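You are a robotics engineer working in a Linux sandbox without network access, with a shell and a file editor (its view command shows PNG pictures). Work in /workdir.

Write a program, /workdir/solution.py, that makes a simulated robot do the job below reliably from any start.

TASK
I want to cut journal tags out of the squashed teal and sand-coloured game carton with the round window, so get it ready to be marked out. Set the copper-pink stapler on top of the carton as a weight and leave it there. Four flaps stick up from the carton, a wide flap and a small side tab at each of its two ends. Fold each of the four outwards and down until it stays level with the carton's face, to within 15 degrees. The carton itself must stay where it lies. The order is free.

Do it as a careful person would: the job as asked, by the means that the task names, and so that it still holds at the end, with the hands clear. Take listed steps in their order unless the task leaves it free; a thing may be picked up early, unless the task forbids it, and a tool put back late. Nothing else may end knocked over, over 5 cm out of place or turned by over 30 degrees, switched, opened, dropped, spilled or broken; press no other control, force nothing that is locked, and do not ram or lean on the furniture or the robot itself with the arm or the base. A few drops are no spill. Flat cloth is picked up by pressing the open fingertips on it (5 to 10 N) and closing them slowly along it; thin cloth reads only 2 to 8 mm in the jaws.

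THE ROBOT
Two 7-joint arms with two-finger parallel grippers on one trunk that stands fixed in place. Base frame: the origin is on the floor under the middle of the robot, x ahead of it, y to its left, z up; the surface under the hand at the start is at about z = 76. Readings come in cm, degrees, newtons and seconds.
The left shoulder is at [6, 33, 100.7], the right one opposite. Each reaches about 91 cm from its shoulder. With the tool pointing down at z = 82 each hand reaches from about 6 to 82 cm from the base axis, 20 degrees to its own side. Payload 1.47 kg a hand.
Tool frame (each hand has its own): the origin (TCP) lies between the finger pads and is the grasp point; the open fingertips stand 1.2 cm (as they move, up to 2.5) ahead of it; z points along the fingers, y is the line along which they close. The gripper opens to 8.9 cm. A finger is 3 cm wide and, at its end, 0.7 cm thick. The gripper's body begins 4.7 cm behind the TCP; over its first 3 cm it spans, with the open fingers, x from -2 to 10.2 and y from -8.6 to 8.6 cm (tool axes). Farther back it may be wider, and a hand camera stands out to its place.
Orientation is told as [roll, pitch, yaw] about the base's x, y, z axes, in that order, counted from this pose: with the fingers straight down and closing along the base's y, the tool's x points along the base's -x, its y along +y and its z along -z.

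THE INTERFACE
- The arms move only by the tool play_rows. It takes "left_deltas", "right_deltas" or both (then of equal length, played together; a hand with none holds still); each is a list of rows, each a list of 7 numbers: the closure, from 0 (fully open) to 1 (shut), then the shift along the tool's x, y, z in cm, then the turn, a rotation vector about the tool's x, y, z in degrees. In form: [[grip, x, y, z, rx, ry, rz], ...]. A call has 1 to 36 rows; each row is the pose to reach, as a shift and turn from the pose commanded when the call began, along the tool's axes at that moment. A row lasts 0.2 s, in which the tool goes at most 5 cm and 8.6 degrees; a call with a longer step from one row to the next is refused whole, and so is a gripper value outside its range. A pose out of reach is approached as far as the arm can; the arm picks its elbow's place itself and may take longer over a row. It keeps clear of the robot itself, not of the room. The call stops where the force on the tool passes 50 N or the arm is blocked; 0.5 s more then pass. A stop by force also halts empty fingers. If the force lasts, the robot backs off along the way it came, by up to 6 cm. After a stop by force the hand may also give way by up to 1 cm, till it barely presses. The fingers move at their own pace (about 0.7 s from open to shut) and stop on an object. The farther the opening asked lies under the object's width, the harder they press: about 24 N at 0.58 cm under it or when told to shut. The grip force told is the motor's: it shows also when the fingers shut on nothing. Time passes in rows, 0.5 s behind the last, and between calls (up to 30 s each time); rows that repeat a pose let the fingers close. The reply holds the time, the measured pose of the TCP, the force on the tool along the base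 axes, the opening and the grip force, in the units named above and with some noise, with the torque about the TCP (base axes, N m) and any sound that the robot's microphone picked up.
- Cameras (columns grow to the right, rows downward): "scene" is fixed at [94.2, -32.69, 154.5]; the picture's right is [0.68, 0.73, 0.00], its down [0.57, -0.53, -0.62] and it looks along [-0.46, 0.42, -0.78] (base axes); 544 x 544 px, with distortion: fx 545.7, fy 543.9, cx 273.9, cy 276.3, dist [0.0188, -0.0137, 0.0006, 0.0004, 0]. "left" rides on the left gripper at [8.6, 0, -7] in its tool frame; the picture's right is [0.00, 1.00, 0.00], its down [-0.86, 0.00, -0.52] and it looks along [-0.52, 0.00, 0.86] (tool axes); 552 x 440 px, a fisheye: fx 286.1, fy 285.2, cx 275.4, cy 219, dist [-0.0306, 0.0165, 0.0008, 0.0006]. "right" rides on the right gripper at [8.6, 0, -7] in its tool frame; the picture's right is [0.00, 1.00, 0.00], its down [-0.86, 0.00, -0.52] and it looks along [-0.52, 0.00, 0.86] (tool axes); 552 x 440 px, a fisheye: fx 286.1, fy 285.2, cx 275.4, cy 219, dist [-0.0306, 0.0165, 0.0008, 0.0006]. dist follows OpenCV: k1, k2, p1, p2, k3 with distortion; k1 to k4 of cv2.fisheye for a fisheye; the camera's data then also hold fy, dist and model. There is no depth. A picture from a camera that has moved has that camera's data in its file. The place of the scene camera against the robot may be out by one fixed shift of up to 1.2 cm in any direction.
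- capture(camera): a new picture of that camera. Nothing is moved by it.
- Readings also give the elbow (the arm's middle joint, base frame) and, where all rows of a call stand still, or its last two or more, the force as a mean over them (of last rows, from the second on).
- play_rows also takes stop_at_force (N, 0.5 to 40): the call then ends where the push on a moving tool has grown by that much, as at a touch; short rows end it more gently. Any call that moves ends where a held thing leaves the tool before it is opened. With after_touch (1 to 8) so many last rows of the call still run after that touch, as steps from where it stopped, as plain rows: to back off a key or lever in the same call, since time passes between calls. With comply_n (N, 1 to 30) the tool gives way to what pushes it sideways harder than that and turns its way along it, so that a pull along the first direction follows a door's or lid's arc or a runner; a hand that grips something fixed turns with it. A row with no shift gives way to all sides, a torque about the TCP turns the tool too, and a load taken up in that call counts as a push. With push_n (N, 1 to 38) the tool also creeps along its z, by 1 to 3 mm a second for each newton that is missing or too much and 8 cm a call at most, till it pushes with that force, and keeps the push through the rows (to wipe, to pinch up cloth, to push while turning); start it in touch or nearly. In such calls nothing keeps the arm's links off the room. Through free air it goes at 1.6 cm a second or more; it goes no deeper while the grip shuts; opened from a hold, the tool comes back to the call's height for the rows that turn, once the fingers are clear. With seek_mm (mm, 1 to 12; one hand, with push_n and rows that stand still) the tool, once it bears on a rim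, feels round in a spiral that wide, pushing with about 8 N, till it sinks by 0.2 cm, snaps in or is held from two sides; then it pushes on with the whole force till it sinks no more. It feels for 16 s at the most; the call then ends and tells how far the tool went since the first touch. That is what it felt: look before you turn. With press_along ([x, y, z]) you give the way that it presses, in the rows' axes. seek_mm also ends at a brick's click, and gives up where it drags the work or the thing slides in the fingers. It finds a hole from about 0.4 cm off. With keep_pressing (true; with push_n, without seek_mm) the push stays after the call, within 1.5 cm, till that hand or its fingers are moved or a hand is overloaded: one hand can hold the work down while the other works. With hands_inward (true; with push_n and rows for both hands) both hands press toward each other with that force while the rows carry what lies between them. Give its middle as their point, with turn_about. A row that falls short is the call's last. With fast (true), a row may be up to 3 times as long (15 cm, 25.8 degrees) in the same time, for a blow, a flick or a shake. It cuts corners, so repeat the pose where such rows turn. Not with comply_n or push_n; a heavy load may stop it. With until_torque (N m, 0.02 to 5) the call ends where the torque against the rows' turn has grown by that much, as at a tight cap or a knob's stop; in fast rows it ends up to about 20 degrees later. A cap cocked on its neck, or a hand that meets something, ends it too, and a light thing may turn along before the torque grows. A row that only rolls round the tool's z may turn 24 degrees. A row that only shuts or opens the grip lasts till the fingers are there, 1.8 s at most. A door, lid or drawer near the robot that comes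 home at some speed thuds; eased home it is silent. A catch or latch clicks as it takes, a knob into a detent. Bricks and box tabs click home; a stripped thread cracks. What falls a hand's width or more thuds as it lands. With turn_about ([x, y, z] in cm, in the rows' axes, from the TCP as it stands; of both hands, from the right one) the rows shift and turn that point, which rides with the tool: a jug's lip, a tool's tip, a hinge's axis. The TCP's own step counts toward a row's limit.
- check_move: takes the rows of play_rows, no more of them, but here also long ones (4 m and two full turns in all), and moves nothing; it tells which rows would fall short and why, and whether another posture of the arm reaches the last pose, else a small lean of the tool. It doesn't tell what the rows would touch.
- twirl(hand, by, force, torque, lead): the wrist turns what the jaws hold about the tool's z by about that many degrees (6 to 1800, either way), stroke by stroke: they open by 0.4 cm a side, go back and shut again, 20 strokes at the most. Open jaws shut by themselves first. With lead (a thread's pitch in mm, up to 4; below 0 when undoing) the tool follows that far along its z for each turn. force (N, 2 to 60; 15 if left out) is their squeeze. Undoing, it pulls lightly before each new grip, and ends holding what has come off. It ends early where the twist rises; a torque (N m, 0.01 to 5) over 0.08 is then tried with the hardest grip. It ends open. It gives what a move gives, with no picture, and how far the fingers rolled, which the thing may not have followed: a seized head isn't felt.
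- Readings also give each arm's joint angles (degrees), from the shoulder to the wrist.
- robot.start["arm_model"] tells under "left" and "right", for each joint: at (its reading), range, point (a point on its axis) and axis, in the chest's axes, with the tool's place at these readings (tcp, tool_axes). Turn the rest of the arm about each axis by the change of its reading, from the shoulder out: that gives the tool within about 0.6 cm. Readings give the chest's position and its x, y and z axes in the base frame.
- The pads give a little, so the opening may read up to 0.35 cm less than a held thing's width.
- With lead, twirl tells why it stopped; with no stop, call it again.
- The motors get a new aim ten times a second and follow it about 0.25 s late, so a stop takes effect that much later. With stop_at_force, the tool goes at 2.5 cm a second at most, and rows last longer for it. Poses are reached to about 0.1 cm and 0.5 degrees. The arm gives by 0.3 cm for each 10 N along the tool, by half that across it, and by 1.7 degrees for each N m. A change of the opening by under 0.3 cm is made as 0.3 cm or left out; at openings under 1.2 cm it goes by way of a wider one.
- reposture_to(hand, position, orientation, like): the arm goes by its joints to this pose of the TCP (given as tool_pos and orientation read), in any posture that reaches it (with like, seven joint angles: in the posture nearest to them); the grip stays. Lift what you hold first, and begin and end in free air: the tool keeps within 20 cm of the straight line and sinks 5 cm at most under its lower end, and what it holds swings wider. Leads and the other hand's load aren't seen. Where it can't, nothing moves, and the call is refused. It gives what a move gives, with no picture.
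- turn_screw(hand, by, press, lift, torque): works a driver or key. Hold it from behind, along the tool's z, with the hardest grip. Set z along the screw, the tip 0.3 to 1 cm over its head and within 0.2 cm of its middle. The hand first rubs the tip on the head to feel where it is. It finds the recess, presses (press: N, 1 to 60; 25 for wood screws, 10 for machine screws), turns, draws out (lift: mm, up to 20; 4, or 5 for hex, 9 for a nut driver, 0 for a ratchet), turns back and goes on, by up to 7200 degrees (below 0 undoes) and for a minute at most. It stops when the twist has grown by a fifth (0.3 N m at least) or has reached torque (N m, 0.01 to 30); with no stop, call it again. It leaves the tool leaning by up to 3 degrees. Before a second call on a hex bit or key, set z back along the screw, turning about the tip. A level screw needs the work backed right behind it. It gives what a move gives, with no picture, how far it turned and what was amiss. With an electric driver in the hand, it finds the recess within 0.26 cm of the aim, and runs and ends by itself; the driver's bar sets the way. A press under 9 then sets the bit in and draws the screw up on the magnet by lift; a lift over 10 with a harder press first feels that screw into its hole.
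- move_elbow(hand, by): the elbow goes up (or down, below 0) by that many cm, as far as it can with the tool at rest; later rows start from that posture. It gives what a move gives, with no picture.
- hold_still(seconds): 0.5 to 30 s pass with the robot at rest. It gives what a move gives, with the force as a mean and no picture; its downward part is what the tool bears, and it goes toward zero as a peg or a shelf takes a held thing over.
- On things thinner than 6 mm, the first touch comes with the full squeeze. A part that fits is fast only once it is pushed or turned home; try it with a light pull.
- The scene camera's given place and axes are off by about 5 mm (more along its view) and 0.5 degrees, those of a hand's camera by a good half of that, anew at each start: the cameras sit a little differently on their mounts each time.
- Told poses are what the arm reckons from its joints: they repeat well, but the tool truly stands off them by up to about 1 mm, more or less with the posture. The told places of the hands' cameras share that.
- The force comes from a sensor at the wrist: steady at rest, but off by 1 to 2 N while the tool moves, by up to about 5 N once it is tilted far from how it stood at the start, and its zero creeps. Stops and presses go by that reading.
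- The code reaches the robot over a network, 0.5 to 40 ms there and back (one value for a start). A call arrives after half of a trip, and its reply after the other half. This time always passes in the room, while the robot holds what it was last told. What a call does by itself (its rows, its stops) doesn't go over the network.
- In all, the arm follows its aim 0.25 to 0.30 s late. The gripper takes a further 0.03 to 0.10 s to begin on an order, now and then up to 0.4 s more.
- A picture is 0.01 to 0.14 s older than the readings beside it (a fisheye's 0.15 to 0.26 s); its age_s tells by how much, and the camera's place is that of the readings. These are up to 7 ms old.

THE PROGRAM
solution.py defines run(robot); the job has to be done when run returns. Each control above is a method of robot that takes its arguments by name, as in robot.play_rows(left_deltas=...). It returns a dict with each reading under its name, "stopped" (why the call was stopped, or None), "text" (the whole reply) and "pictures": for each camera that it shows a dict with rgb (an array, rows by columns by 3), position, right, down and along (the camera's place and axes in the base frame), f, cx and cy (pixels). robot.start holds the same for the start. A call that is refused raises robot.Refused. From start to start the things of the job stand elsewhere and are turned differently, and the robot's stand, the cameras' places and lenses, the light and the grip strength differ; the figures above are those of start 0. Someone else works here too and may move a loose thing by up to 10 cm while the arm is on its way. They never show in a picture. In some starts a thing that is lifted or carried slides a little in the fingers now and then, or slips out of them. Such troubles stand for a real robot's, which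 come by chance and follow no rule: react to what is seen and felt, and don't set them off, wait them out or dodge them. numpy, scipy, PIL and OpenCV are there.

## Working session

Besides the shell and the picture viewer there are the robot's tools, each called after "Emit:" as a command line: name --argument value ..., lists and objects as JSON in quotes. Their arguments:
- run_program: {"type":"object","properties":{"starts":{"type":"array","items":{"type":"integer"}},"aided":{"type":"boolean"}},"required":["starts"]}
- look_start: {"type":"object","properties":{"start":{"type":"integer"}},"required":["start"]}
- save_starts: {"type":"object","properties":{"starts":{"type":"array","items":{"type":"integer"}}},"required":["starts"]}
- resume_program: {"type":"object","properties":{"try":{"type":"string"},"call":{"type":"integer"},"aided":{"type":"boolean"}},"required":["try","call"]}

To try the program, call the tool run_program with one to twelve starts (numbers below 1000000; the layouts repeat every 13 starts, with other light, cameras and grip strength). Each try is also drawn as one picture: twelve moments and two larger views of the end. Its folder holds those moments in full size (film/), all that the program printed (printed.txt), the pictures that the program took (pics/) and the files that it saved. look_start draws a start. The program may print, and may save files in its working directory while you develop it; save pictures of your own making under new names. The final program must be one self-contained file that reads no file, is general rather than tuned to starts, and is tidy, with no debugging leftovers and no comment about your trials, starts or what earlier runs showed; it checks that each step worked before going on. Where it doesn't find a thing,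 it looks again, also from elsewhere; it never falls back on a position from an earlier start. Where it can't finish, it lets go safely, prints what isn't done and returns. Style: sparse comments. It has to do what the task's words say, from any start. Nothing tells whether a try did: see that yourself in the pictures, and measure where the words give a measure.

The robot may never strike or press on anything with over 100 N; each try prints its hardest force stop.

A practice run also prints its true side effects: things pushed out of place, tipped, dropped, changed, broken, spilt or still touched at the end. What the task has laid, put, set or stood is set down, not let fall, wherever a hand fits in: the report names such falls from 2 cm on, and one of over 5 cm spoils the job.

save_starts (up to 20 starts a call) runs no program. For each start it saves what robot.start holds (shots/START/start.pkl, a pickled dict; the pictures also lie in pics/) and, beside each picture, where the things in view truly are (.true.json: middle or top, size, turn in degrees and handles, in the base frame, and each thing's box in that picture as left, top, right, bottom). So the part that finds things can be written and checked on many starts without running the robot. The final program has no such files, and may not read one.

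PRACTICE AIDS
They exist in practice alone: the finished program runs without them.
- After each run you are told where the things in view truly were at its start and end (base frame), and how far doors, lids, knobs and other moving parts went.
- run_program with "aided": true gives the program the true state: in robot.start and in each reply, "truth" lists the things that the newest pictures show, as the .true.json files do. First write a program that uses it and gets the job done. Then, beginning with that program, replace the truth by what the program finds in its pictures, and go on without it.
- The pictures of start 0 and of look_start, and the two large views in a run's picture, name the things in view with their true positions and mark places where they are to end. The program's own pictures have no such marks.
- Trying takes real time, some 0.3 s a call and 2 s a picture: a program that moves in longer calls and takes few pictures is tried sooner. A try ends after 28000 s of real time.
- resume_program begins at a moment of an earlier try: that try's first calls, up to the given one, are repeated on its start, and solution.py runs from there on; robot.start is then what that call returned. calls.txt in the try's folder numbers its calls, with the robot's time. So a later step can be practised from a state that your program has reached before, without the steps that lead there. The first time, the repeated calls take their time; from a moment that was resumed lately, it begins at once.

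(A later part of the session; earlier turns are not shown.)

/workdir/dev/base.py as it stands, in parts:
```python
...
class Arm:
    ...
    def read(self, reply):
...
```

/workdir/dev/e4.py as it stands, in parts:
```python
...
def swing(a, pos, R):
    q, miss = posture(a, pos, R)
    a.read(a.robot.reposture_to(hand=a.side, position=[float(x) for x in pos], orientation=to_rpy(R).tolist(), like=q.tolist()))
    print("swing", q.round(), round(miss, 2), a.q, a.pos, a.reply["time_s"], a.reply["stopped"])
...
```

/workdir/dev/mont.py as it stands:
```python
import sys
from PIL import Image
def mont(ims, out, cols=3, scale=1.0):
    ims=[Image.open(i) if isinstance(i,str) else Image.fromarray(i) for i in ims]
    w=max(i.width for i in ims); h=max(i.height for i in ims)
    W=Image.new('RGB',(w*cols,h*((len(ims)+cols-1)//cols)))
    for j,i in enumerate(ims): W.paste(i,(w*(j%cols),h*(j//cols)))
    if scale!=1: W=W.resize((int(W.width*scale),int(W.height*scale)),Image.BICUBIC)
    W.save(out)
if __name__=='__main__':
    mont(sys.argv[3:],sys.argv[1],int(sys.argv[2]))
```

View /workdir/v/m.png

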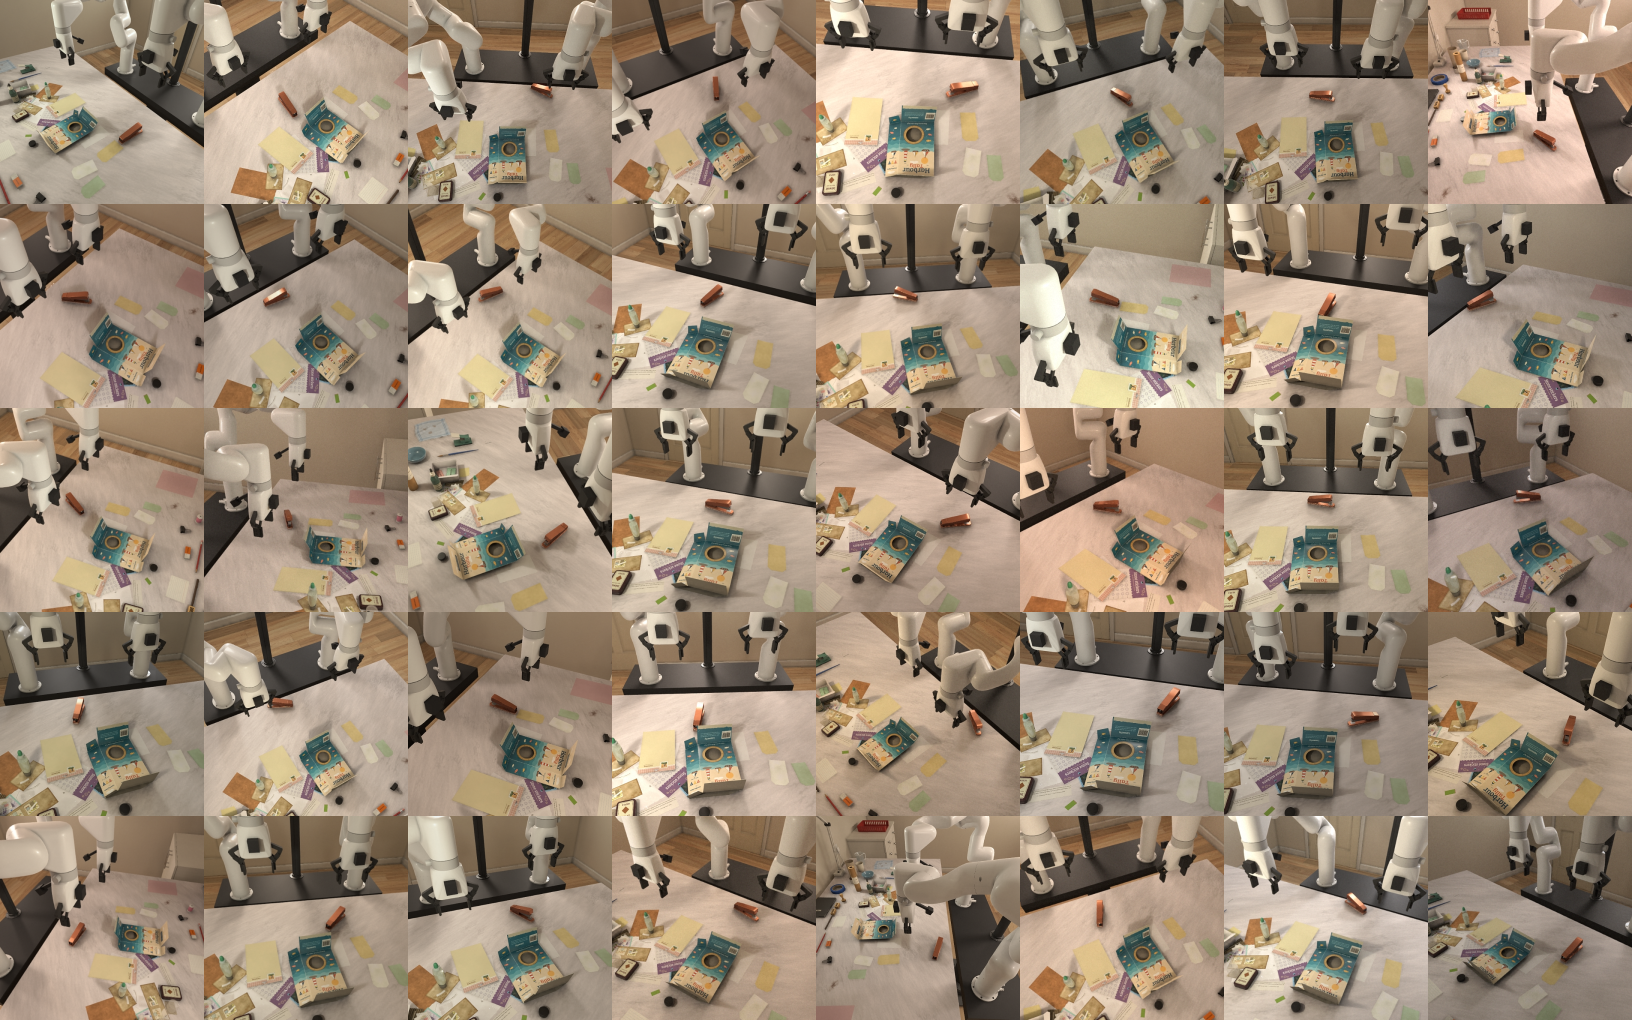

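```bash
cd /workdir; cat > dev/vis.py <<'EOF'
import numpy as np
import cv2
from collections import namedtuple
from scipy.optimize import least_squares, minimize
from scipy.spatial.transform import Rotation as Rot

UP = np.array([0.0, 0.0, 1.0])
DOWN = np.diag([-1.0, 1.0, -1.0])
TABLE_Z = 76.0

# Carton frame: origin in the middle of the main face, x to the sand end, y away from the side panel.
THICKNESS, CREASE, SLOPE = 1.9, -6.2, np.tan(np.radians(20))
TEAL, SAND, OCHRE, RED, CREAM = (45, 90, 97), (205, 180, 135), (200, 145, 62), (185, 85, 62), (205, 195, 170)
BANDS = [(-11, TEAL), (-2.4, (75, 122, 115)), (0.3, (132, 165, 145)), (1.8, SAND)]
SPOTS = [(-4.64, -1.16, 3.75, 3.75, (170, 130, 62)), (-4.68, -1.14, 2.87, 2.87, (70, 63, 52)),
         (-7.38, -8.2, 0.34, 0.58, CREAM), (-5.58, -9.5, 0.4, 0.7, RED), (-3.2, -8.45, 0.37, 0.65, OCHRE),
         (-7.08, 4.05, 0.4, 0.8, CREAM), (-4.92, 4.7, 0.37, 0.68, RED), (-2.46, 4.2, 0.43, 0.85, OCHRE),
         (1.24, -3.88, 0.42, 1.55, (115, 95, 72)), (3.3, -3.8, 1.6, 0.6, CREAM), (1.96, -3.8, 0.28, 0.65, RED),
         (3.06, -3.8, 0.28, 0.6, RED), (4.14, -3.8, 0.28, 0.52, RED), (4.94, 2.98, 1.22, 1.22, OCHRE),
         (1.22, 3.24, 0.35, 1.35, (90, 60, 42)), (1.74, -0.34, 0.25, 1.0, (90, 60, 42)),
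         (2.3, 3.7, 0.62, 0.36, RED), (2.4, 2.8, 0.65, 0.42, CREAM), (2.45, 0.0, 0.48, 0.26, OCHRE),
         (6.75, 0.2, 0.55, 2.3, (192, 130, 95)), (8.35, 0.2, 0.65, 4.8, (135, 128, 105)),
         (6.0, -9.3, 0.45, 0.28, (80, 90, 90)), (6.0, -8.2, 0.45, 0.28, OCHRE), (6.0, -7.1, 0.45, 0.28, RED)]

# painted: how far out from the hinge the ground colour runs; aim: the angle to fold to, over its panel.
Flap = namedtuple("Flap", "name hinge axis half_width length painted teal aim")
FLAPS = [Flap("teal flap", (-10.03, 0.0, 0.0), (-0.03, 1.0, 0.0), 6.15, 6.8, 5.55, True, -4.5),
         Flap("sand flap", (10.03, 0.0, 0.0), (-0.01, -1.0, 0.0), 6.05, 7.5, 7.5, False, 6.5),
         Flap("teal tab", (-9.72, -8.5, -0.75), (-0.095, 0.935, 0.34), 2.1, 3.2, 3.2, True, 4.0),
         Flap("sand tab", (10.17, -8.3, -0.72), (0.095, -0.935, -0.34), 2.0, 3.2, 3.2, False, 4.0)]

# Stapler frame: origin under the middle of its base, x to the jaws.
STAPLER_PARTS = [np.array([(x, y, z) for x, z in profile for y in (-half, half)]) for half, profile in (
    (1.35, [(-7.0, 0.1), (0.0, 0.1), (6.8, 0.1), (6.8, 0.9), (0.0, 0.9), (-7.0, 0.9)]),
    (1.3, [(-6.8, 0.9), (-6.8, 3.1), (-1.0, 4.6), (4.0, 5.7), (5.3, 5.75), (5.4, 3.8), (-1.3, 0.9)]))]


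def unit(v):
    v = np.asarray(v, float)
    return v / np.linalg.norm(v)


def turn(axis, degrees):
    return Rot.from_rotvec(unit(axis) * np.radians(degrees)).as_matrix()


def blur(image, sigma):
    return cv2.GaussianBlur(image, (0, 0), sigma)


def warmth(rgb):
    r, g, b = np.moveaxis(rgb, -1, 0)
    return (2 * r - g - b) / (r + g + b + 20)


class View:
    """One picture with its camera, white-balanced on its commonest colour."""

    def __init__(self, pic, gap=None):
        self.pos = np.array(pic["position"], float)
        self.R = np.array([pic["right"], pic["down"], pic["along"]], float)
        self.f = np.array([pic["f"], pic.get("fy", pic["f"])], float)
        self.c = np.array([pic["cx"], pic["cy"]], float)
        self.fisheye = pic.get("model") == "fisheye"
        self.k = np.r_[np.array(pic.get("dist", []), float), np.zeros(5)]
        rgb = blur(np.asarray(pic["rgb"], np.float32), 0.7)
        self.open = self.uncovered(rgb, gap)
        lit = rgb[(self.open > 0) & (rgb.min(-1) > 50) & (rgb.max(-1) < 250)]
        tint = np.log(lit[:, ::2] / lit[:, 1:2])
        counts, *edges = np.histogram2d(*tint.T, bins=50, range=[(-0.5, 0.5)] * 2)
        peak = np.unravel_index(np.argmax(blur(counts, 1.5)), counts.shape)
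        grey = np.exp([edges[0][peak[0]] + 0.01, 0, edges[1][peak[1]] + 0.01])
        self.rgb = (rgb / grey * (170 / np.median(lit[:, 1]))).astype(np.float32)

    def uncovered(self, rgb, gap):
        """1 where the picture shows the room, 0 on the camera's own gripper and outside the lens."""
        mask = np.zeros(rgb.shape[:2], np.float32)
        mask[2:-2, 2:-2] = 1
        if gap is not None:
            rows, cols = np.indices(mask.shape)
            d = self.rays(np.c_[cols.ravel(), rows.ravel()]) @ self.R.T
            reach = 7.1 / np.maximum(0.86 * d[:, 1] + 0.52 * d[:, 2], 1e-6)
            y, z = np.abs(d[:, 0] * reach), (0.86 * d[:, 2] - 0.52 * d[:, 1]) * reach - 7
            finger = (z < 3.0) & (y > gap * 0.3 - 0.6) & (y < gap / 2 + 1.8 + 0.9 * np.maximum(0, -z))
            mask[(finger | (z < -3.0) | (d[:, 2] < 0.5)).reshape(mask.shape)] = 0
        return mask

    def project(self, points):
        p = (np.asarray(points, float) - self.pos) @ self.R.T
        x, y, z = p[..., 0], p[..., 1], p[..., 2]
        k = self.k
        if self.fisheye:
            r = np.maximum(np.hypot(x, y), 1e-9)
            t = np.arctan2(r, z)
            t2 = np.minimum(t * t, 2)
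            s = t * (1 + t2 * (k[0] + t2 * (k[1] + t2 * (k[2] + t2 * k[3])))) / r
            u, v = x * s, y * s
        else:
            z = np.maximum(z, 1e-3)
            x, y = np.clip(x / z, -1, 1), np.clip(y / z, -1, 1)
            r2 = x * x + y * y
            s = 1 + r2 * (k[0] + r2 * (k[1] + r2 * k[4]))
            u = x * s + 2 * k[2] * x * y + k[3] * (r2 + 2 * x * x)
            v = y * s + k[2] * (r2 + 2 * y * y) + 2 * k[3] * x * y
        return np.stack([u, v], -1) * self.f + self.c

    def rays(self, pixels):
        pixels = np.asarray(pixels, float).reshape(-1, 1, 2)
        K = np.array([[self.f[0], 0, self.c[0]], [0, self.f[1], self.c[1]], [0, 0, 1]])
        if self.fisheye:
            flat = cv2.fisheye.undistortPoints(pixels, K, self.k[:4])
        else:
            flat = cv2.undistortPoints(pixels, K, self.k[:5])
        d = np.c_[flat.reshape(-1, 2), np.ones(len(pixels))] @ self.R
        return d / np.linalg.norm(d, axis=1, keepdims=True)

    def sample(self, image, points):
        uv = self.project(points).astype(np.float32)
        return cv2.remap(image, uv[..., 0], uv[..., 1], cv2.INTER_LINEAR, borderMode=cv2.BORDER_REPLICATE)


class Placed:
    """A thing's pose: origin, heading, and roll about its own x."""

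    def __init__(self, x, y, z, yaw, roll=0.0):
        self.pos, self.yaw, self.roll = np.array([x, y, z], float), float(yaw), float(roll)
        self.R = Rot.from_euler("xz", [roll, yaw], degrees=True).as_matrix()

    def to_base(self, points):
        return np.asarray(points, float) @ self.R.T + self.pos

    def to_own(self, points):
        return (np.asarray(points, float) - self.pos) @ self.R


def carton_print(step):
    """Points of the carton's printed top, and how warm the colour is at each."""
    u, v = np.meshgrid(np.arange(-9.2, 9.3, step / 4), np.arange(-10.2, 5.9, step / 4), indexing="ij")
    rgb = np.zeros(u.shape + (3,), np.float32)
    for start, colour in BANDS:
        rgb[u + 0.035 * v > start] = colour
    for cu, cv, ru, rv, colour in SPOTS:
        rgb[((u - cu) / ru) ** 2 + ((v - cv) / rv) ** 2 < 1] = colour
    points = np.stack([u, v, np.minimum(0, (v - CREASE) * SLOPE)], -1)
    return points[2::4, 2::4], warmth(blur(rgb, 2.0))[2::4, 2::4]


FINE_PRINT, COARSE_PRINT = carton_print(0.2), carton_print(0.5)


def fit_carton(view, guess):
    """Aligns the print with the picture. Gives the pose and the likeness, from 0 to 1."""
    points, model = FINE_PRINT
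    warm = warmth(view.rgb)
    p = np.r_[guess.pos, guess.yaw]
    for sigma in (4.0, 2.0, 0.7):
        seen = (view.sample(view.open, Placed(*p).to_base(points)) > 0.99).astype(np.float32)
        if seen.mean() < 0.45:
            return guess, 0.0

        def detail(image):
            near, wide = (blur(image * seen, s) / (blur(seen, s) + 1e-6) for s in (sigma, 3 * sigma + 3))
            d = (near - wide)[seen > 0]
            return d / (d.std() + 1e-6)

        wanted = detail(model)

        def misfit(q):
            return detail(view.sample(warm, Placed(*q).to_base(points))).astype(float) - wanted

        def slopes(q):
            return np.array([(misfit(q + d) - misfit(q - d)) / (2 * d.sum()) for d in np.diag([0.04, 0.04, 0.1, 0.3])]).T

        limits = ([-np.inf, -np.inf, guess.pos[2] - 2, -np.inf], [np.inf, np.inf, guess.pos[2] + 2, np.inf])
        p = least_squares(misfit, p, slopes, limits, loss="soft_l1", f_scale=0.4, x_scale=[1, 1, 2, 6], max_nfev=10).x
    return Placed(*p), 1 - np.mean(misfit(p) ** 2) / 2


def find_carton(views):
    points, model = COARSE_PRINT
    z, step = TABLE_Z + THICKNESS, 0.5
    u, v = np.meshgrid(np.arange(-60, 60, step), np.arange(-60, 60, step), indexing="ij")
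    level = np.stack([u, v, 0 * u], -1)
    best, best_likeness = None, 0.5
    for view in views:
        warm, peaks = warmth(view.rgb) * view.open, []
        for yaw in range(0, 360, 6):
            grid = Placed(55, 0, z, yaw).to_base(level)
            match = cv2.matchTemplate(view.sample(warm, grid), model, cv2.TM_CCOEFF_NORMED)
            _, peak, _, (col, row) = cv2.minMaxLoc(match)
            peaks.append((peak, Placed(*(grid[row, col] - turn(UP, yaw) @ (points[0, 0] * [1, 1, 0])), yaw)))
        carton, likeness = fit_carton(view, max(peaks, key=lambda p: p[0])[1])
        if likeness > best_likeness:
            best, best_likeness = carton, likeness
    return best


def hinge_frame(carton, flap):
    """Hinge point, hinge axis, outward direction and panel normal in the base frame."""
    axis = carton.R @ unit(flap.axis)
    out = unit(np.cross(UP, axis))
    return carton.to_base(flap.hinge), axis, out, np.cross(axis, out)


def on_flap(carton, flap, angle, radius, side):
    hinge, axis, out, normal = hinge_frame(carton, flap)
    a, radius, side = (np.asarray(x, float)[..., None] for x in (np.radians(angle), radius, side))
    return hinge + radius * (np.cos(a) * out + np.sin(a) * normal) + side * axis


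def flap_scores(view, carton, flap, angles):
    """For each angle, how well the flap's outline then parts its colour from what lies around it."""
    r, g, b = np.moveaxis(view.rgb, -1, 0)
    tint = np.stack([r - g, g - b], -1) / (r + g + b + 20)[..., None]
    u, v = np.meshgrid(np.linspace(8.8, 9.6, 5), np.linspace(-5.8, -4.6, 7) , indexing="ij")
    own = np.median(view.sample(tint, carton.to_base(np.stack([u * np.sign(flap.hinge[0]), v, 0 * u], -1))), (0, 1))
    along = tint @ own / (own @ own)
    across = tint @ [own[1], -own[0]] / (own @ own)
    paint = (np.clip(along / 0.8 - 0.15, 0, 1) * np.clip(2 - 2.5 * np.abs(across) / np.maximum(along, 0.8), 0, 1)
             * np.clip((r + g + b) / 60 - 1, 0, 1)).astype(np.float32)
    t, w, n = np.linspace(0.1, 0.9, 12), flap.half_width, flap.painted
    radius = np.r_[0 * t + n, n * (0.3 + 0.7 * t), n * (0.3 + 0.7 * t)]
    side = np.r_[w * (2 * t - 1), 0 * t - w, 0 * t + w]
    outwards = np.repeat([[1, 0], [0, -1], [0, 1]], len(t), 0)
    score = 0
    for offset in (0.1, 0.2, 0.35):
        inner, outer = (on_flap(carton, flap, angles[:, None], radius + d * outwards[:, 0], side + d * outwards[:, 1])
                        for d in (-offset, offset))
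        seen = view.sample(view.open, inner) * view.sample(view.open, outer)
        score = score + np.mean(seen * (view.sample(paint, inner) - view.sample(paint, outer)), 1) / 3
    return score


def flap_angle(sightings, flap):
    """The flap's angle over its panel from (view, carton) pairs, or None where it isn't made out."""
    angles = np.arange(-25.0, 111.0)
    score = np.mean([flap_scores(view, carton, flap, angles) for view, carton in sightings], 0)
    return angles[np.argmax(score)], score.max()


def copper(view):
    r, g, b = np.moveaxis(np.log(view.rgb + 6), -1, 0)
    red, yellow = r - g, g - b
    return (red > 0.24) & (yellow > 0.05 * red - 0.02) & (yellow < 0.75 * red + 0.1) & (view.open > 0)


def silhouette(view, stapler, corner, shape):
    image = np.zeros(shape, np.uint8)
    for part in STAPLER_PARTS:
        outline = np.clip(view.project(stapler.to_base(part)) - corner, -2000, 2000)
        cv2.fillConvexPoly(image, cv2.convexHull(np.int32(outline * 16)), 255, cv2.LINE_AA, 4)
    return image / np.float32(255)


def stapler_likeness(view, mask, stapler):
    """Overlap of the stapler's silhouette with the copper colour in and closely around it, and the share seen."""
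    uv = view.project(stapler.to_base(np.concatenate(STAPLER_PARTS)))
    margin = int(view.f[0] / np.linalg.norm(stapler.pos - view.pos)) + 3
    low, high = np.int32(uv.min(0)) - margin, np.int32(uv.max(0)) + margin
    if (high - low).max() > 600:
        return 0.0, 0.0
    shape = tuple(high - low)[::-1]
    shift = np.float32([[1, 0, -low[0]], [0, 1, -low[1]]])
    seen, found = (cv2.warpAffine(m, shift, shape[::-1], flags=cv2.INTER_NEAREST) for m in (view.open, mask))
    drawn = silhouette(view, stapler, low, shape)
    around = cv2.dilate(drawn, np.ones((2 * margin - 1,) * 2, np.uint8))
    both, visible = np.sum(drawn * found), np.sum(drawn * seen)
    return both / (visible + np.sum(around * found) - both + 1), visible / (drawn.sum() + 1)
EOF
cat > dev/t1.py <<'EOF'
import sys; sys.path.insert(0,'/workdir/dev')
from vis import *
import pickle, json, time
from mont import mont
def load(i):
    s=pickle.load(open(f'shots/{i}/start.pkl','rb'))
    T={t['name']:t for c in ['scene','left','right'] for t in json.load(open(f'shots/{i}/pics/000_{c}.true.json'))['things']}
    return s,T,[View(s['pictures'][c], None if c=='scene' else 8.9) for c in ['scene','left','right']]
if __name__=='__main__':
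  E=[];ims=[]
  for i in range(53):
    t=time.time()
    s,T,V=load(i)
    c=np.array(T['flattened game carton']['centre'])+[-.2,2.4,.9]
    f=find_carton(V)
    e=np.r_[f.pos-c,(f.yaw-4.6+180)%360-180]; E.append(e)
    lk=[round(fit_carton(v,f)[1],2) for v in V]
    if abs(e[:2]).max()>1.2 or max(lk)<0.75 or i<3: print(i,e.round(2),lk,round(time.time()-t,1))
    if 13<=i<37:
        im=np.clip(V[0].rgb,0,255).astype(np.uint8); im[copper(V[0])]=(255,0,255); ims.append(cv2.resize(im,(272,272),interpolation=cv2.INTER_AREA))
  print(np.mean(E,0).round(2),np.std(E,0).round(2),np.abs(E).max(0).round(2))
  mont(ims,'v/m.png',6)
EOF
python3 dev/t1.py
```

```text
Traceback (most recent call last):
  File "/workdir/dev/t1.py", line 16, in <module>
    e=np.r_[f.pos-c,(f.yaw-4.6+180)%360-180]; E.append(e)
            ^^^^^
AttributeError: 'NoneType' object has no attribute 'pos'
```

View /workdir/v/m.png

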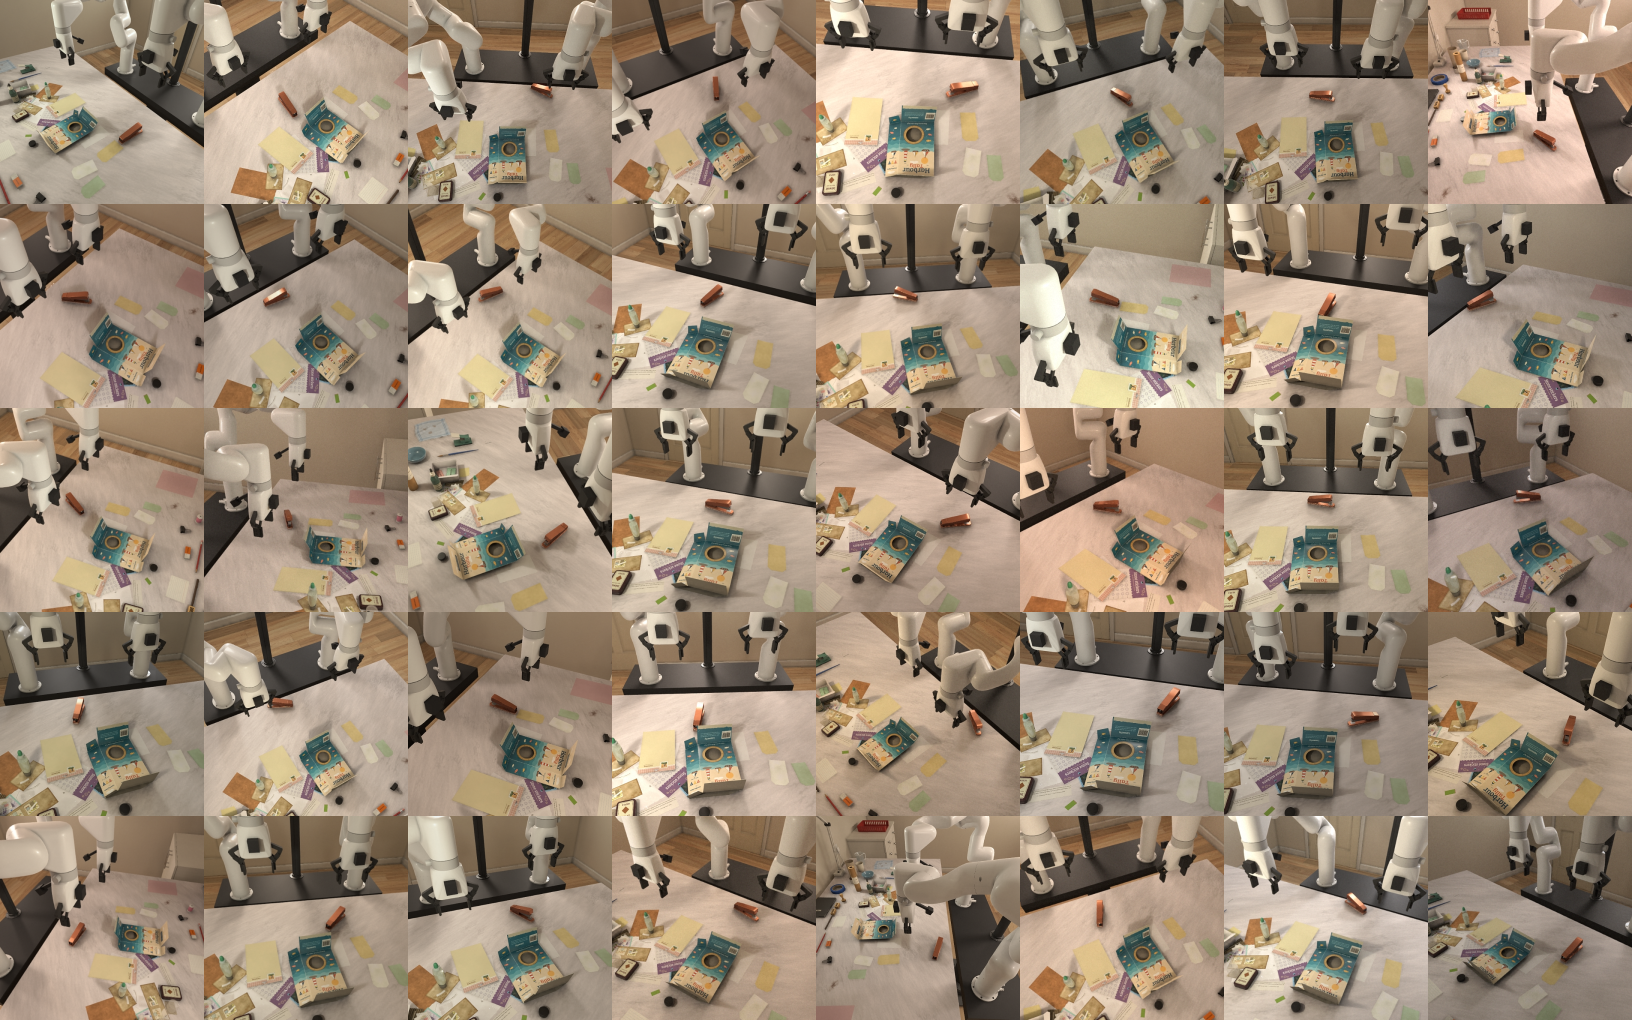

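```bash
cd /workdir; cat > dev/t2.py <<'EOF'
from t1 import *
for i in range(4):
    s,T,V=load(i)
    c=np.array(T['flattened game carton']['centre'])+[-.2,2.4,.9]
    for v in V:
        f,l=fit_carton(v,Placed(*c,4.6)); print(i,(f.pos-c).round(2),round(f.yaw,1),round(l,2))
    points, model = COARSE_PRINT
    u, v = np.meshgrid(np.arange(-60, 60, .5), np.arange(-60, 60, .5), indexing="ij")
    level = np.stack([u, v, 0 * u], -1); view=V[0]; warm=warmth(view.rgb)*view.open
    print([round(cv2.matchTemplate(view.sample(warm, Placed(55,0,77.9,y).to_base(level)), model, cv2.TM_CCOEFF_NORMED).max().item(),2) for y in (0,6,12,90,180)])
EOF
cd dev; ln -sfn ../shots shots; ln -sfn ../v v; ln -sfn ../runs runs; python3 t2.py
```

```text
0 [-1.1  -0.89 -0.71] 4.7 0.94
0 [0. 0. 0.] 4.6 0.0
0 [0. 0. 0.] 4.6 0.0
[0.87, 0.95, 0.84, 0.56, 0.63]
1 [ 0.91 -0.62 -0.24] 4.0 0.93
1 [0. 0. 0.] 4.6 0.0
1 [0. 0. 0.] 4.6 0.0
[1.0, 0.92, 0.84, 0.56, 0.61]
2 [1.23 0.13 0.03] 3.8 0.9
2 [0. 0. 0.] 4.6 0.0
2 [-0.15 -0.11 -0.72] 4.6 0.93
[0.88, 0.91, 0.84, 0.61, 0.62]
3 [-0.05 -0.53 -0.58] 4.6 0.93
3 [ 0.11 -0.12 -0.16] 4.6 0.89
3 [0. 0. 0.] 4.6 0.0
[0.92, 1.0, 0.85, 0.62, 0.62]
```

```bash
cd /workdir/dev; python3 - <<'EOF'
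s=open('vis.py').read()
s=s.replace('''    best, best_likeness = None, 0.5
''','''    dither = np.float32(0.02) * (np.indices(u.shape).sum(0) % 2).astype(np.float32)
    best, best_likeness = None, 0.6
''')
s=s.replace("view.sample(warm, grid), model","view.sample(warm, grid) + dither, model")
s+='''

def fit_stapler(views, guess, steps=(0.8, 0.8, 6.0)):
    """Shifts and turns the guess to the best overlap. Gives the pose and the likeness, from 0 to 1."""
    views = [view for view in views if stapler_likeness(view, guess)[1] > 0.6]
    if not views:
        return guess, 0.0

    def moved(d):
        dx, dy, dyaw = d * steps
        return Placed(*(guess.pos + [dx, dy, 0]), guess.yaw + dyaw, guess.roll)

    fit = minimize(lambda d: -np.mean([stapler_likeness(view, moved(d))[0] for view in views]), np.zeros(3), method="Nelder-Mead",
                   options=dict(initial_simplex=np.r_[np.zeros((1, 3)), np.eye(3)], xatol=0.04, fatol=0.002, maxfev=120))
    return moved(fit.x), -fit.fun


def stapler_guesses(view, z):
    """Middle and heading of each copper-coloured patch of about the stapler's size."""
    count, labels, stats, _ = cv2.connectedComponentsWithStats(cv2.morphologyEx(np.uint8(view.copper), cv2.MORPH_CLOSE, np.ones((3, 3))))
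    for label in np.nonzero(stats[:, cv2.CC_STAT_AREA] > 120)[0][1:]:
        rays = view.rays(np.argwhere(labels == label)[:, ::-1])
        if rays[:, 2].max() > -0.25:
            continue
        spots = (view.pos + rays * ((z + 2.5 - view.pos[2]) / rays[:, 2:]))[:, :2]
        middle = spots.mean(0)
        spread, axes = np.linalg.eigh(np.cov(spots.T))
        if 2.0 < np.sqrt(spread[1]) < 6.5 and 0.5 < np.sqrt(spread[0]) < 3.5 and 10 < middle[0] < 95 and abs(middle[1]) < 60:
            yield middle, np.degrees(np.arctan2(axes[1, 1], axes[0, 1]))


def find_stapler(view, z=TABLE_Z):
    fits = [fit_stapler([view], Placed(*middle, z, yaw + flip)) for middle, yaw in stapler_guesses(view, z) for flip in (0, 180)]
    return sorted(fits, key=lambda fit: -fit[1])
'''
s=s.replace("def stapler_likeness(view, mask, stapler)","def stapler_likeness(view, stapler)").replace("(view.open, mask))","(view.open, view.copper))")
s=s.replace('''.astype(np.float32)

    def uncovered''','''.astype(np.float32)
        self.copper = copper(self.rgb) * self.open

    def uncovered''')
s=s.replace('''def copper(view):
    r, g, b = np.moveaxis(np.log(view.rgb + 6), -1, 0)''','''def copper(rgb):
    r, g, b = np.moveaxis(np.log(rgb + 6), -1, 0)''').replace(" & (view.open > 0)\n","\n")
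open('vis.py','w').write(s)
EOF
sed -i 's/im\[copper(V\[0\])\]/im[V[0].copper>0]/' t1.py
cat > t3.py <<'EOF'
from t1 import *
bad=[];n=0
for i in range(53):
    s,T,V=load(i); t=T['rose-gold stapler']; tp=Placed(*t['centre'][:2],76,t['yaw']); out=[]
    for v in V:
        fits=find_stapler(v)
        good=[f for f in fits if np.linalg.norm(f[0].pos-tp.pos)<3.5]; wrong=[f for f in fits if np.linalg.norm(f[0].pos-tp.pos)>=3.5]
        vis=stapler_likeness(v,tp)[1]
        txt=f'{good[0][1]:.2f} e{np.linalg.norm(good[0][0].pos-tp.pos):.1f} {(good[0][0].yaw-tp.yaw+90)%360-90:4.0f}' if good else f'-- vis{vis:.1f}    '
        out.append(txt+(f' W{wrong[0][1]:.2f}' if wrong else '      '))
        if vis>.9 and (not good or good[0][1]<.7):
            im=np.clip(v.rgb,0,255).astype(np.uint8); uv=np.int32(v.project(tp.pos+[0,0,2]))
            m=im.copy(); m[v.copper>0]=(255,0,255)
            bad+= [cv2.resize(cv2.getRectSubPix(x,(130,130),tuple(map(float,uv))),(195,195)) for x in (im,m)]
    print(i,' | '.join(out))
mont(bad[:48],'v/m2.png',8)
EOF
python3 t1.py & python3 t3.py > t3.txt; wait; cat t3.txt
```

```text
0 [-1.1  -0.88 -0.72  0.09] [np.float64(0.94), 0.0, 0.0] 2.7
1 [ 0.9  -0.62 -0.28 -0.63] [np.float64(0.93), 0.0, 0.0] 2.6
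2 [-0.15 -0.11 -0.72  0.04] [np.float64(0.9), 0.0, np.float64(0.93)] 2.9
14 [-2.48  0.61 -0.21 -0.34] [np.float64(0.93), 0.0, 0.0] 2.3
30 [ 1.31  0.05 -0.77 -0.91] [np.float64(0.9), 0.0, 0.0] 2.1
33 [-0.65 -1.3   0.09 -0.62] [np.float64(0.92), 0.0, 0.0] 2.0
44 [ 2.25 -0.05 -0.24  0.11] [np.float64(0.92), 0.0, 0.0] 2.0
[-0.23 -0.06 -0.56 -0.34] [0.73 0.63 0.55 0.35] [2.48 1.3  1.76 0.91]
0 0.82 e1.8   -3       | 0.85 e0.2   -0       | 0.78 e1.2    3      
1 0.86 e0.7  181       | 0.67 e0.5   -2       | 0.78 e0.6    1      
2 0.75 e1.0   -5       | -- vis0.0           | -- vis0.0          
3 0.86 e0.4  178       | -- vis0.0           | 0.85 e0.9   -3      
4 0.74 e1.3    3       | 0.91 e0.5    2       | 0.78 e0.2   -3      
5 0.79 e0.4   -3       | 0.76 e0.2    3       | 0.79 e0.3    4      
6 0.65 e1.1   -6 W0.10 | 0.83 e0.9    1       | 0.92 e0.3  180      
7 0.83 e0.0   -3       | 0.81 e0.4   -1       | 0.82 e0.4   -3      
8 0.78 e1.8   -3       | 0.88 e0.1   -1       | 0.81 e0.7    3      
9 0.59 e1.4    2       | 0.82 e0.6   -1       | -- vis0.2          
10 0.81 e0.9   -4 W0.09 | -- vis0.0           | -- vis0.0          
11 0.87 e1.7  179       | 0.78 e0.6   -2       | 0.85 e0.1    0      
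12 0.72 e1.3   -3       | 0.88 e0.7    1       | -- vis0.4          
13 0.82 e2.9    4       | 0.86 e0.1    0       | -- vis0.0          
14 0.85 e3.2   -3 W0.33 | 0.59 e0.3   -2       | 0.80 e0.7    2      
15 0.65 e1.1   -1 W0.09 | -- vis0.2           | -- vis0.0          
16 0.90 e2.4  179       | -- vis0.4           | -- vis0.0          
17 0.58 e0.7    2       | 0.87 e0.3    0       | 0.79 e1.3   -3      
18 0.67 e1.1   -3       | 0.79 e0.2    3       | 0.82 e0.2    3      
19 0.74 e1.2   -3 W0.14 | 0.82 e0.8    1       | 0.93 e0.4  181      
20 0.78 e1.4   -4       | 0.70 e0.4   -0       | 0.83 e0.1   -3      
21 0.79 e0.6   -2       | 0.89 e0.3   -0       | 0.84 e0.7    2      
22 0.54 e0.8    4       | 0.82 e0.6    1       | 0.88 e0.1    2      
23 0.77 e1.3    3       | -- vis0.1           | 0.81 e0.6    1      
24 0.84 e2.8    5       | 0.77 e0.4   -2       | 0.85 e0.1   -2      
25 0.65 e1.6   -2       | 0.89 e1.5    1       | 0.91 e1.0   -3      
26 0.79 e1.7   -5       | 0.84 e1.1    2       | -- vis0.0          
27 0.69 e1.9    2 W0.14 | 0.61 e0.8   -2       | 0.82 e0.9   -2      
28 0.78 e1.6    6       | -- vis0.1           | 0.83 e0.4    4      
29 0.82 e1.1   -3       | 0.82 e0.6   -0       | 0.81 e0.2   -4      
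30 0.68 e1.6   -3       | 0.90 e0.6    1       | 0.75 e0.1   -5 W0.74
31 0.83 e0.7    1       | 0.86 e0.2   -1       | 0.79 e0.4    3      
32 0.75 e0.9   -5       | 0.80 e0.4    2       | 0.92 e0.8  180      
33 0.80 e1.4    2 W0.16 | 0.82 e0.3   -1       | 0.83 e0.5   -3      
34 0.76 e1.2   -4       | 0.87 e0.4    1       | 0.83 e1.6    1      
35 0.76 e1.1   -3 W0.15 | 0.80 e0.6    1       | 0.87 e0.9    2      
36 0.65 e0.9    8       | 0.89 e0.3   -2       | 0.80 e0.8    3      
37 0.67 e0.4  183       | 0.76 e0.4   -3       | 0.88 e0.2    1      
38 0.69 e1.2   -3       | 0.89 e0.5  182       | 0.91 e1.6   -4      
39 0.82 e0.6   -4       | 0.94 e0.6    1       | 0.74 e1.7    0      
40 0.59 e0.7  183       | 0.63 e0.4   -3       | 0.86 e0.6    1      
41 0.76 e1.4   -3       | -- vis0.0           | 0.86 e1.0  181      
42 0.85 e1.4    2 W0.17 | 0.78 e0.4   -0       | -- vis0.2          
43 0.72 e0.4    3       | 0.83 e0.5   -1       | 0.80 e0.6   -3 W0.78
44 0.76 e2.1    2       | 0.83 e0.3    2       | 0.80 e0.8    3      
45 0.83 e0.3    4 W0.07 | 0.83 e0.6    2       | 0.90 e0.2  180      
46 0.82 e1.6    3       | 0.65 e2.6  179       | 0.84 e0.5   -3      
47 0.74 e1.0   -4       | 0.91 e0.4   -0       | -- vis0.3          
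48 0.75 e1.4   -4       | 0.81 e0.3   -0       | -- vis0.0          
49 0.85 e0.2  182       | 0.91 e0.2  180       | 0.85 e0.8    2      
50 0.87 e1.7  183       | 0.76 e0.6   -0       | 0.82 e0.4    2      
51 0.59 e2.0   -3 W0.06 | -- vis0.3           | -- vis0.0          
52 0.83 e0.7    3 W0.17 | 0.87 e0.1    0       | 0.71 e0.4    7      
```

View /workdir/v/m2.png

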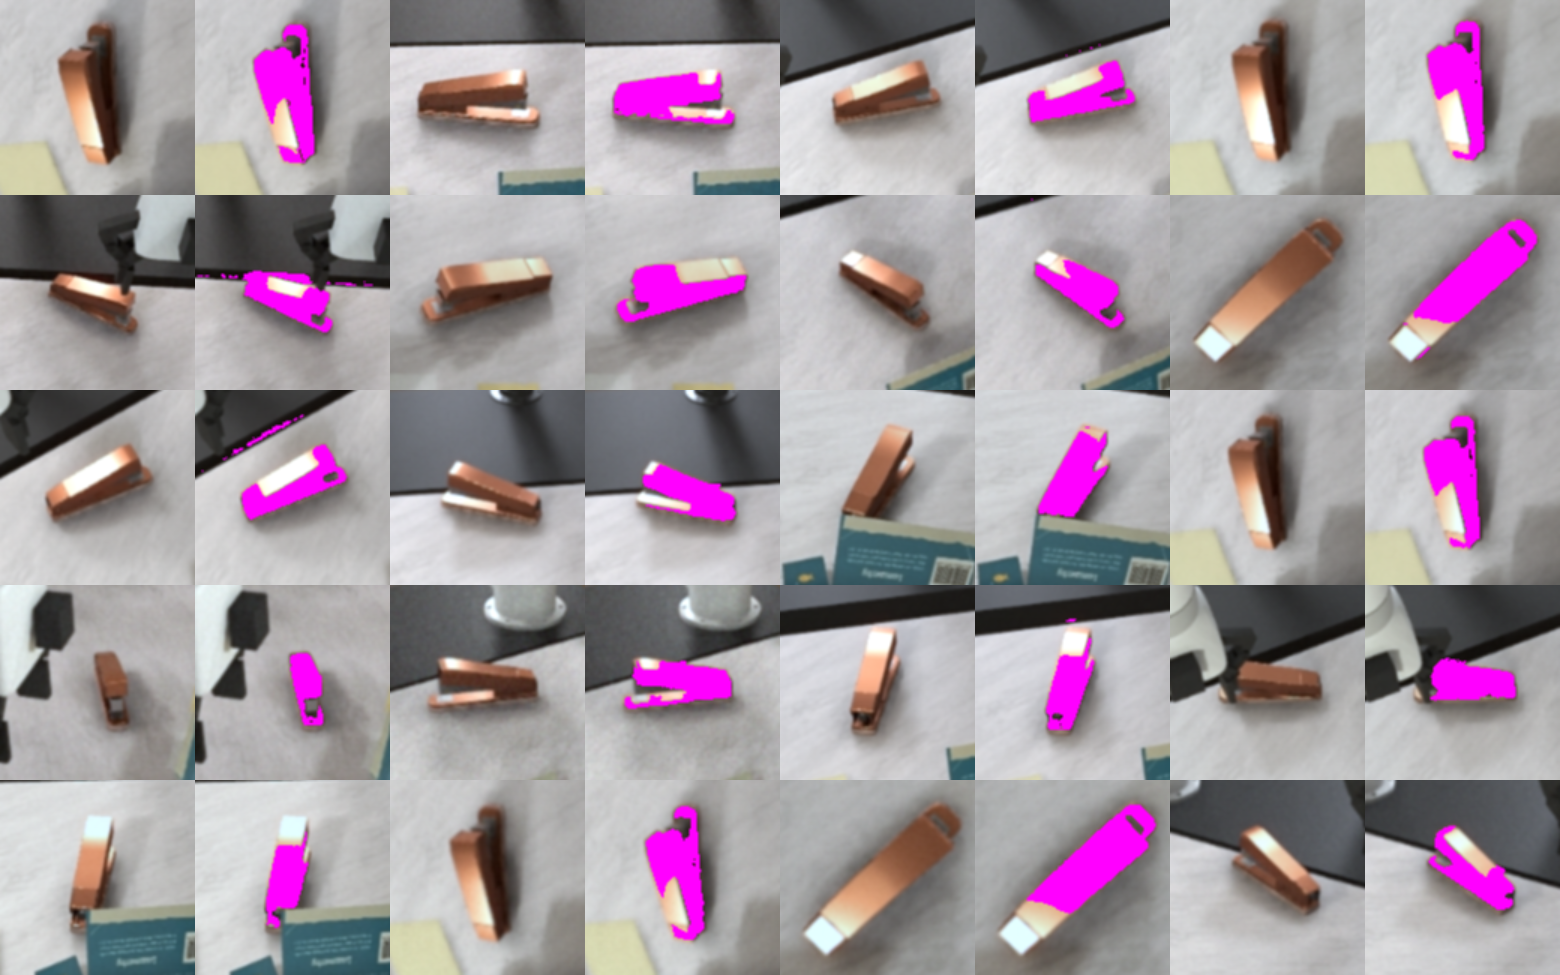

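```bash
cd /workdir/dev; python3 - <<'EOF'
s=open('vis.py').read()
s=s.replace('''        self.copper = copper(self.rgb) * self.open
''','''        self.copper = copper(self.rgb) * self.open
        glare = (rgb[..., 0] > 246) | ((self.rgb[..., 0] > 200) & (self.rgb[..., 0] > 1.06 * self.rgb[..., 1]))
        self.plain = np.maximum(self.open * ~glare, self.copper)
''').replace("(view.open, view.copper))","(view.plain, view.copper))")
open('vis.py','w').write(s)
EOF
cat > t4.py <<'EOF'
from t1 import *
import vis
def draw(v,p,size=260,scale=1.5):
    im=np.clip(v.rgb,0,255).astype(np.uint8); uv=v.project(p.pos+[0,0,2])
    im[(v.plain==0)]=im[(v.plain==0)]*[.5,1,.5]
    c=cv2.resize(cv2.getRectSubPix(im,(size,size),tuple(map(float,uv))),None,fx=scale,fy=scale,interpolation=cv2.INTER_CUBIC)
    for part in vis.STAPLER_PARTS:
        o=(v.project(p.to_base(part))-uv+size/2)*scale-.5
        cv2.polylines(c,[cv2.convexHull(np.int32(o*16))],True,(0,255,255),1,cv2.LINE_AA,4)
    return c
if __name__=='__main__':
  P=pickle.load(open('runs/004_start7/pics.pkl','rb'))
  ims=[]; tp=Placed(39.5,13,76,133)
  for p in P[:7]:
    v=View(p,8.9); f,l=fit_stapler([v],tp); print((f.pos-tp.pos).round(2),round(f.yaw-133,1),round(l,2)); ims.append(draw(v,f))
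  s,T,V=load(43); f=[x for x in find_stapler(V[2]) if x[0].pos[1]<0][0]; print(f[0].pos,f[1]); ims.append(draw(V[2],f[0],130,3))
  mont(ims,'v/m.png',4)
EOF
python3 t4.py
```

```text
[ 0.26 -0.01  0.  ] -0.3 0.94
[ 0.24 -0.02  0.  ] -0.2 0.94
[-0.25  0.13  0.  ] -0.7 0.9
[-1.34  0.22  0.  ] -0.1 0.87
[0.36 0.81 0.  ] 0.5 0.84
[ 0.05 -0.39  0.  ] -0.5 0.92
[-0.28 -0.1   0.  ] -0.8 0.87Traceback (most recent call last):
  File "/workdir/dev/t4.py", line 16, in <module>
    s,T,V=load(43); f=[x for x in find_stapler(V[2]) if x[0].pos[1]<0][0]; print(f[0].pos,f[1]); ims.append(draw(V[2],f[0],130,3))
                      ~~~~~~~~~~~~~~~~~~~~~~~~~~~~~~~~~~~~~~~~~~~~~~~~^^^
IndexError: list index out of range
```

View /workdir/v/m.png

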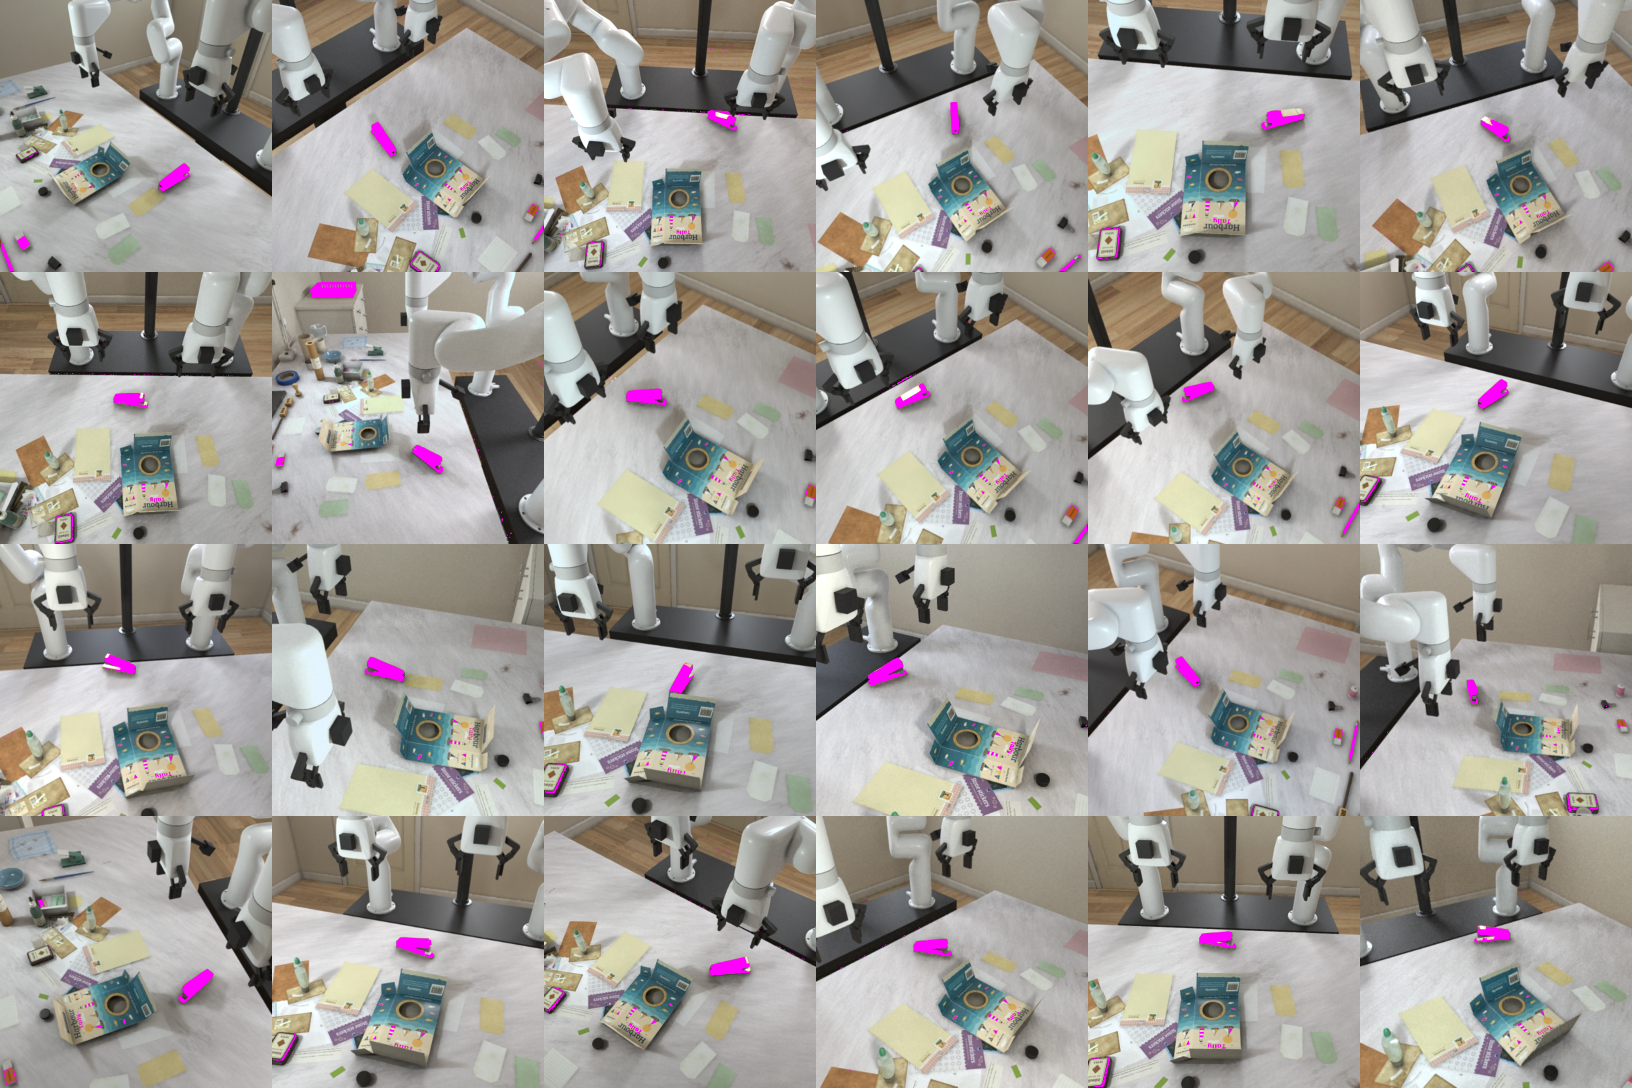

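```bash
cd /workdir/dev; sed -i 's/f=\[x for x in find_stapler(V\[2\]) if x\[0\].pos\[1\]<0\]\[0\]/f=find_stapler(V[2])[-1]/' t4.py; python3 t4.py | tail -1
```

```text
[38.65354031 26.29237809 76.        ] 0.7763587236404419
```

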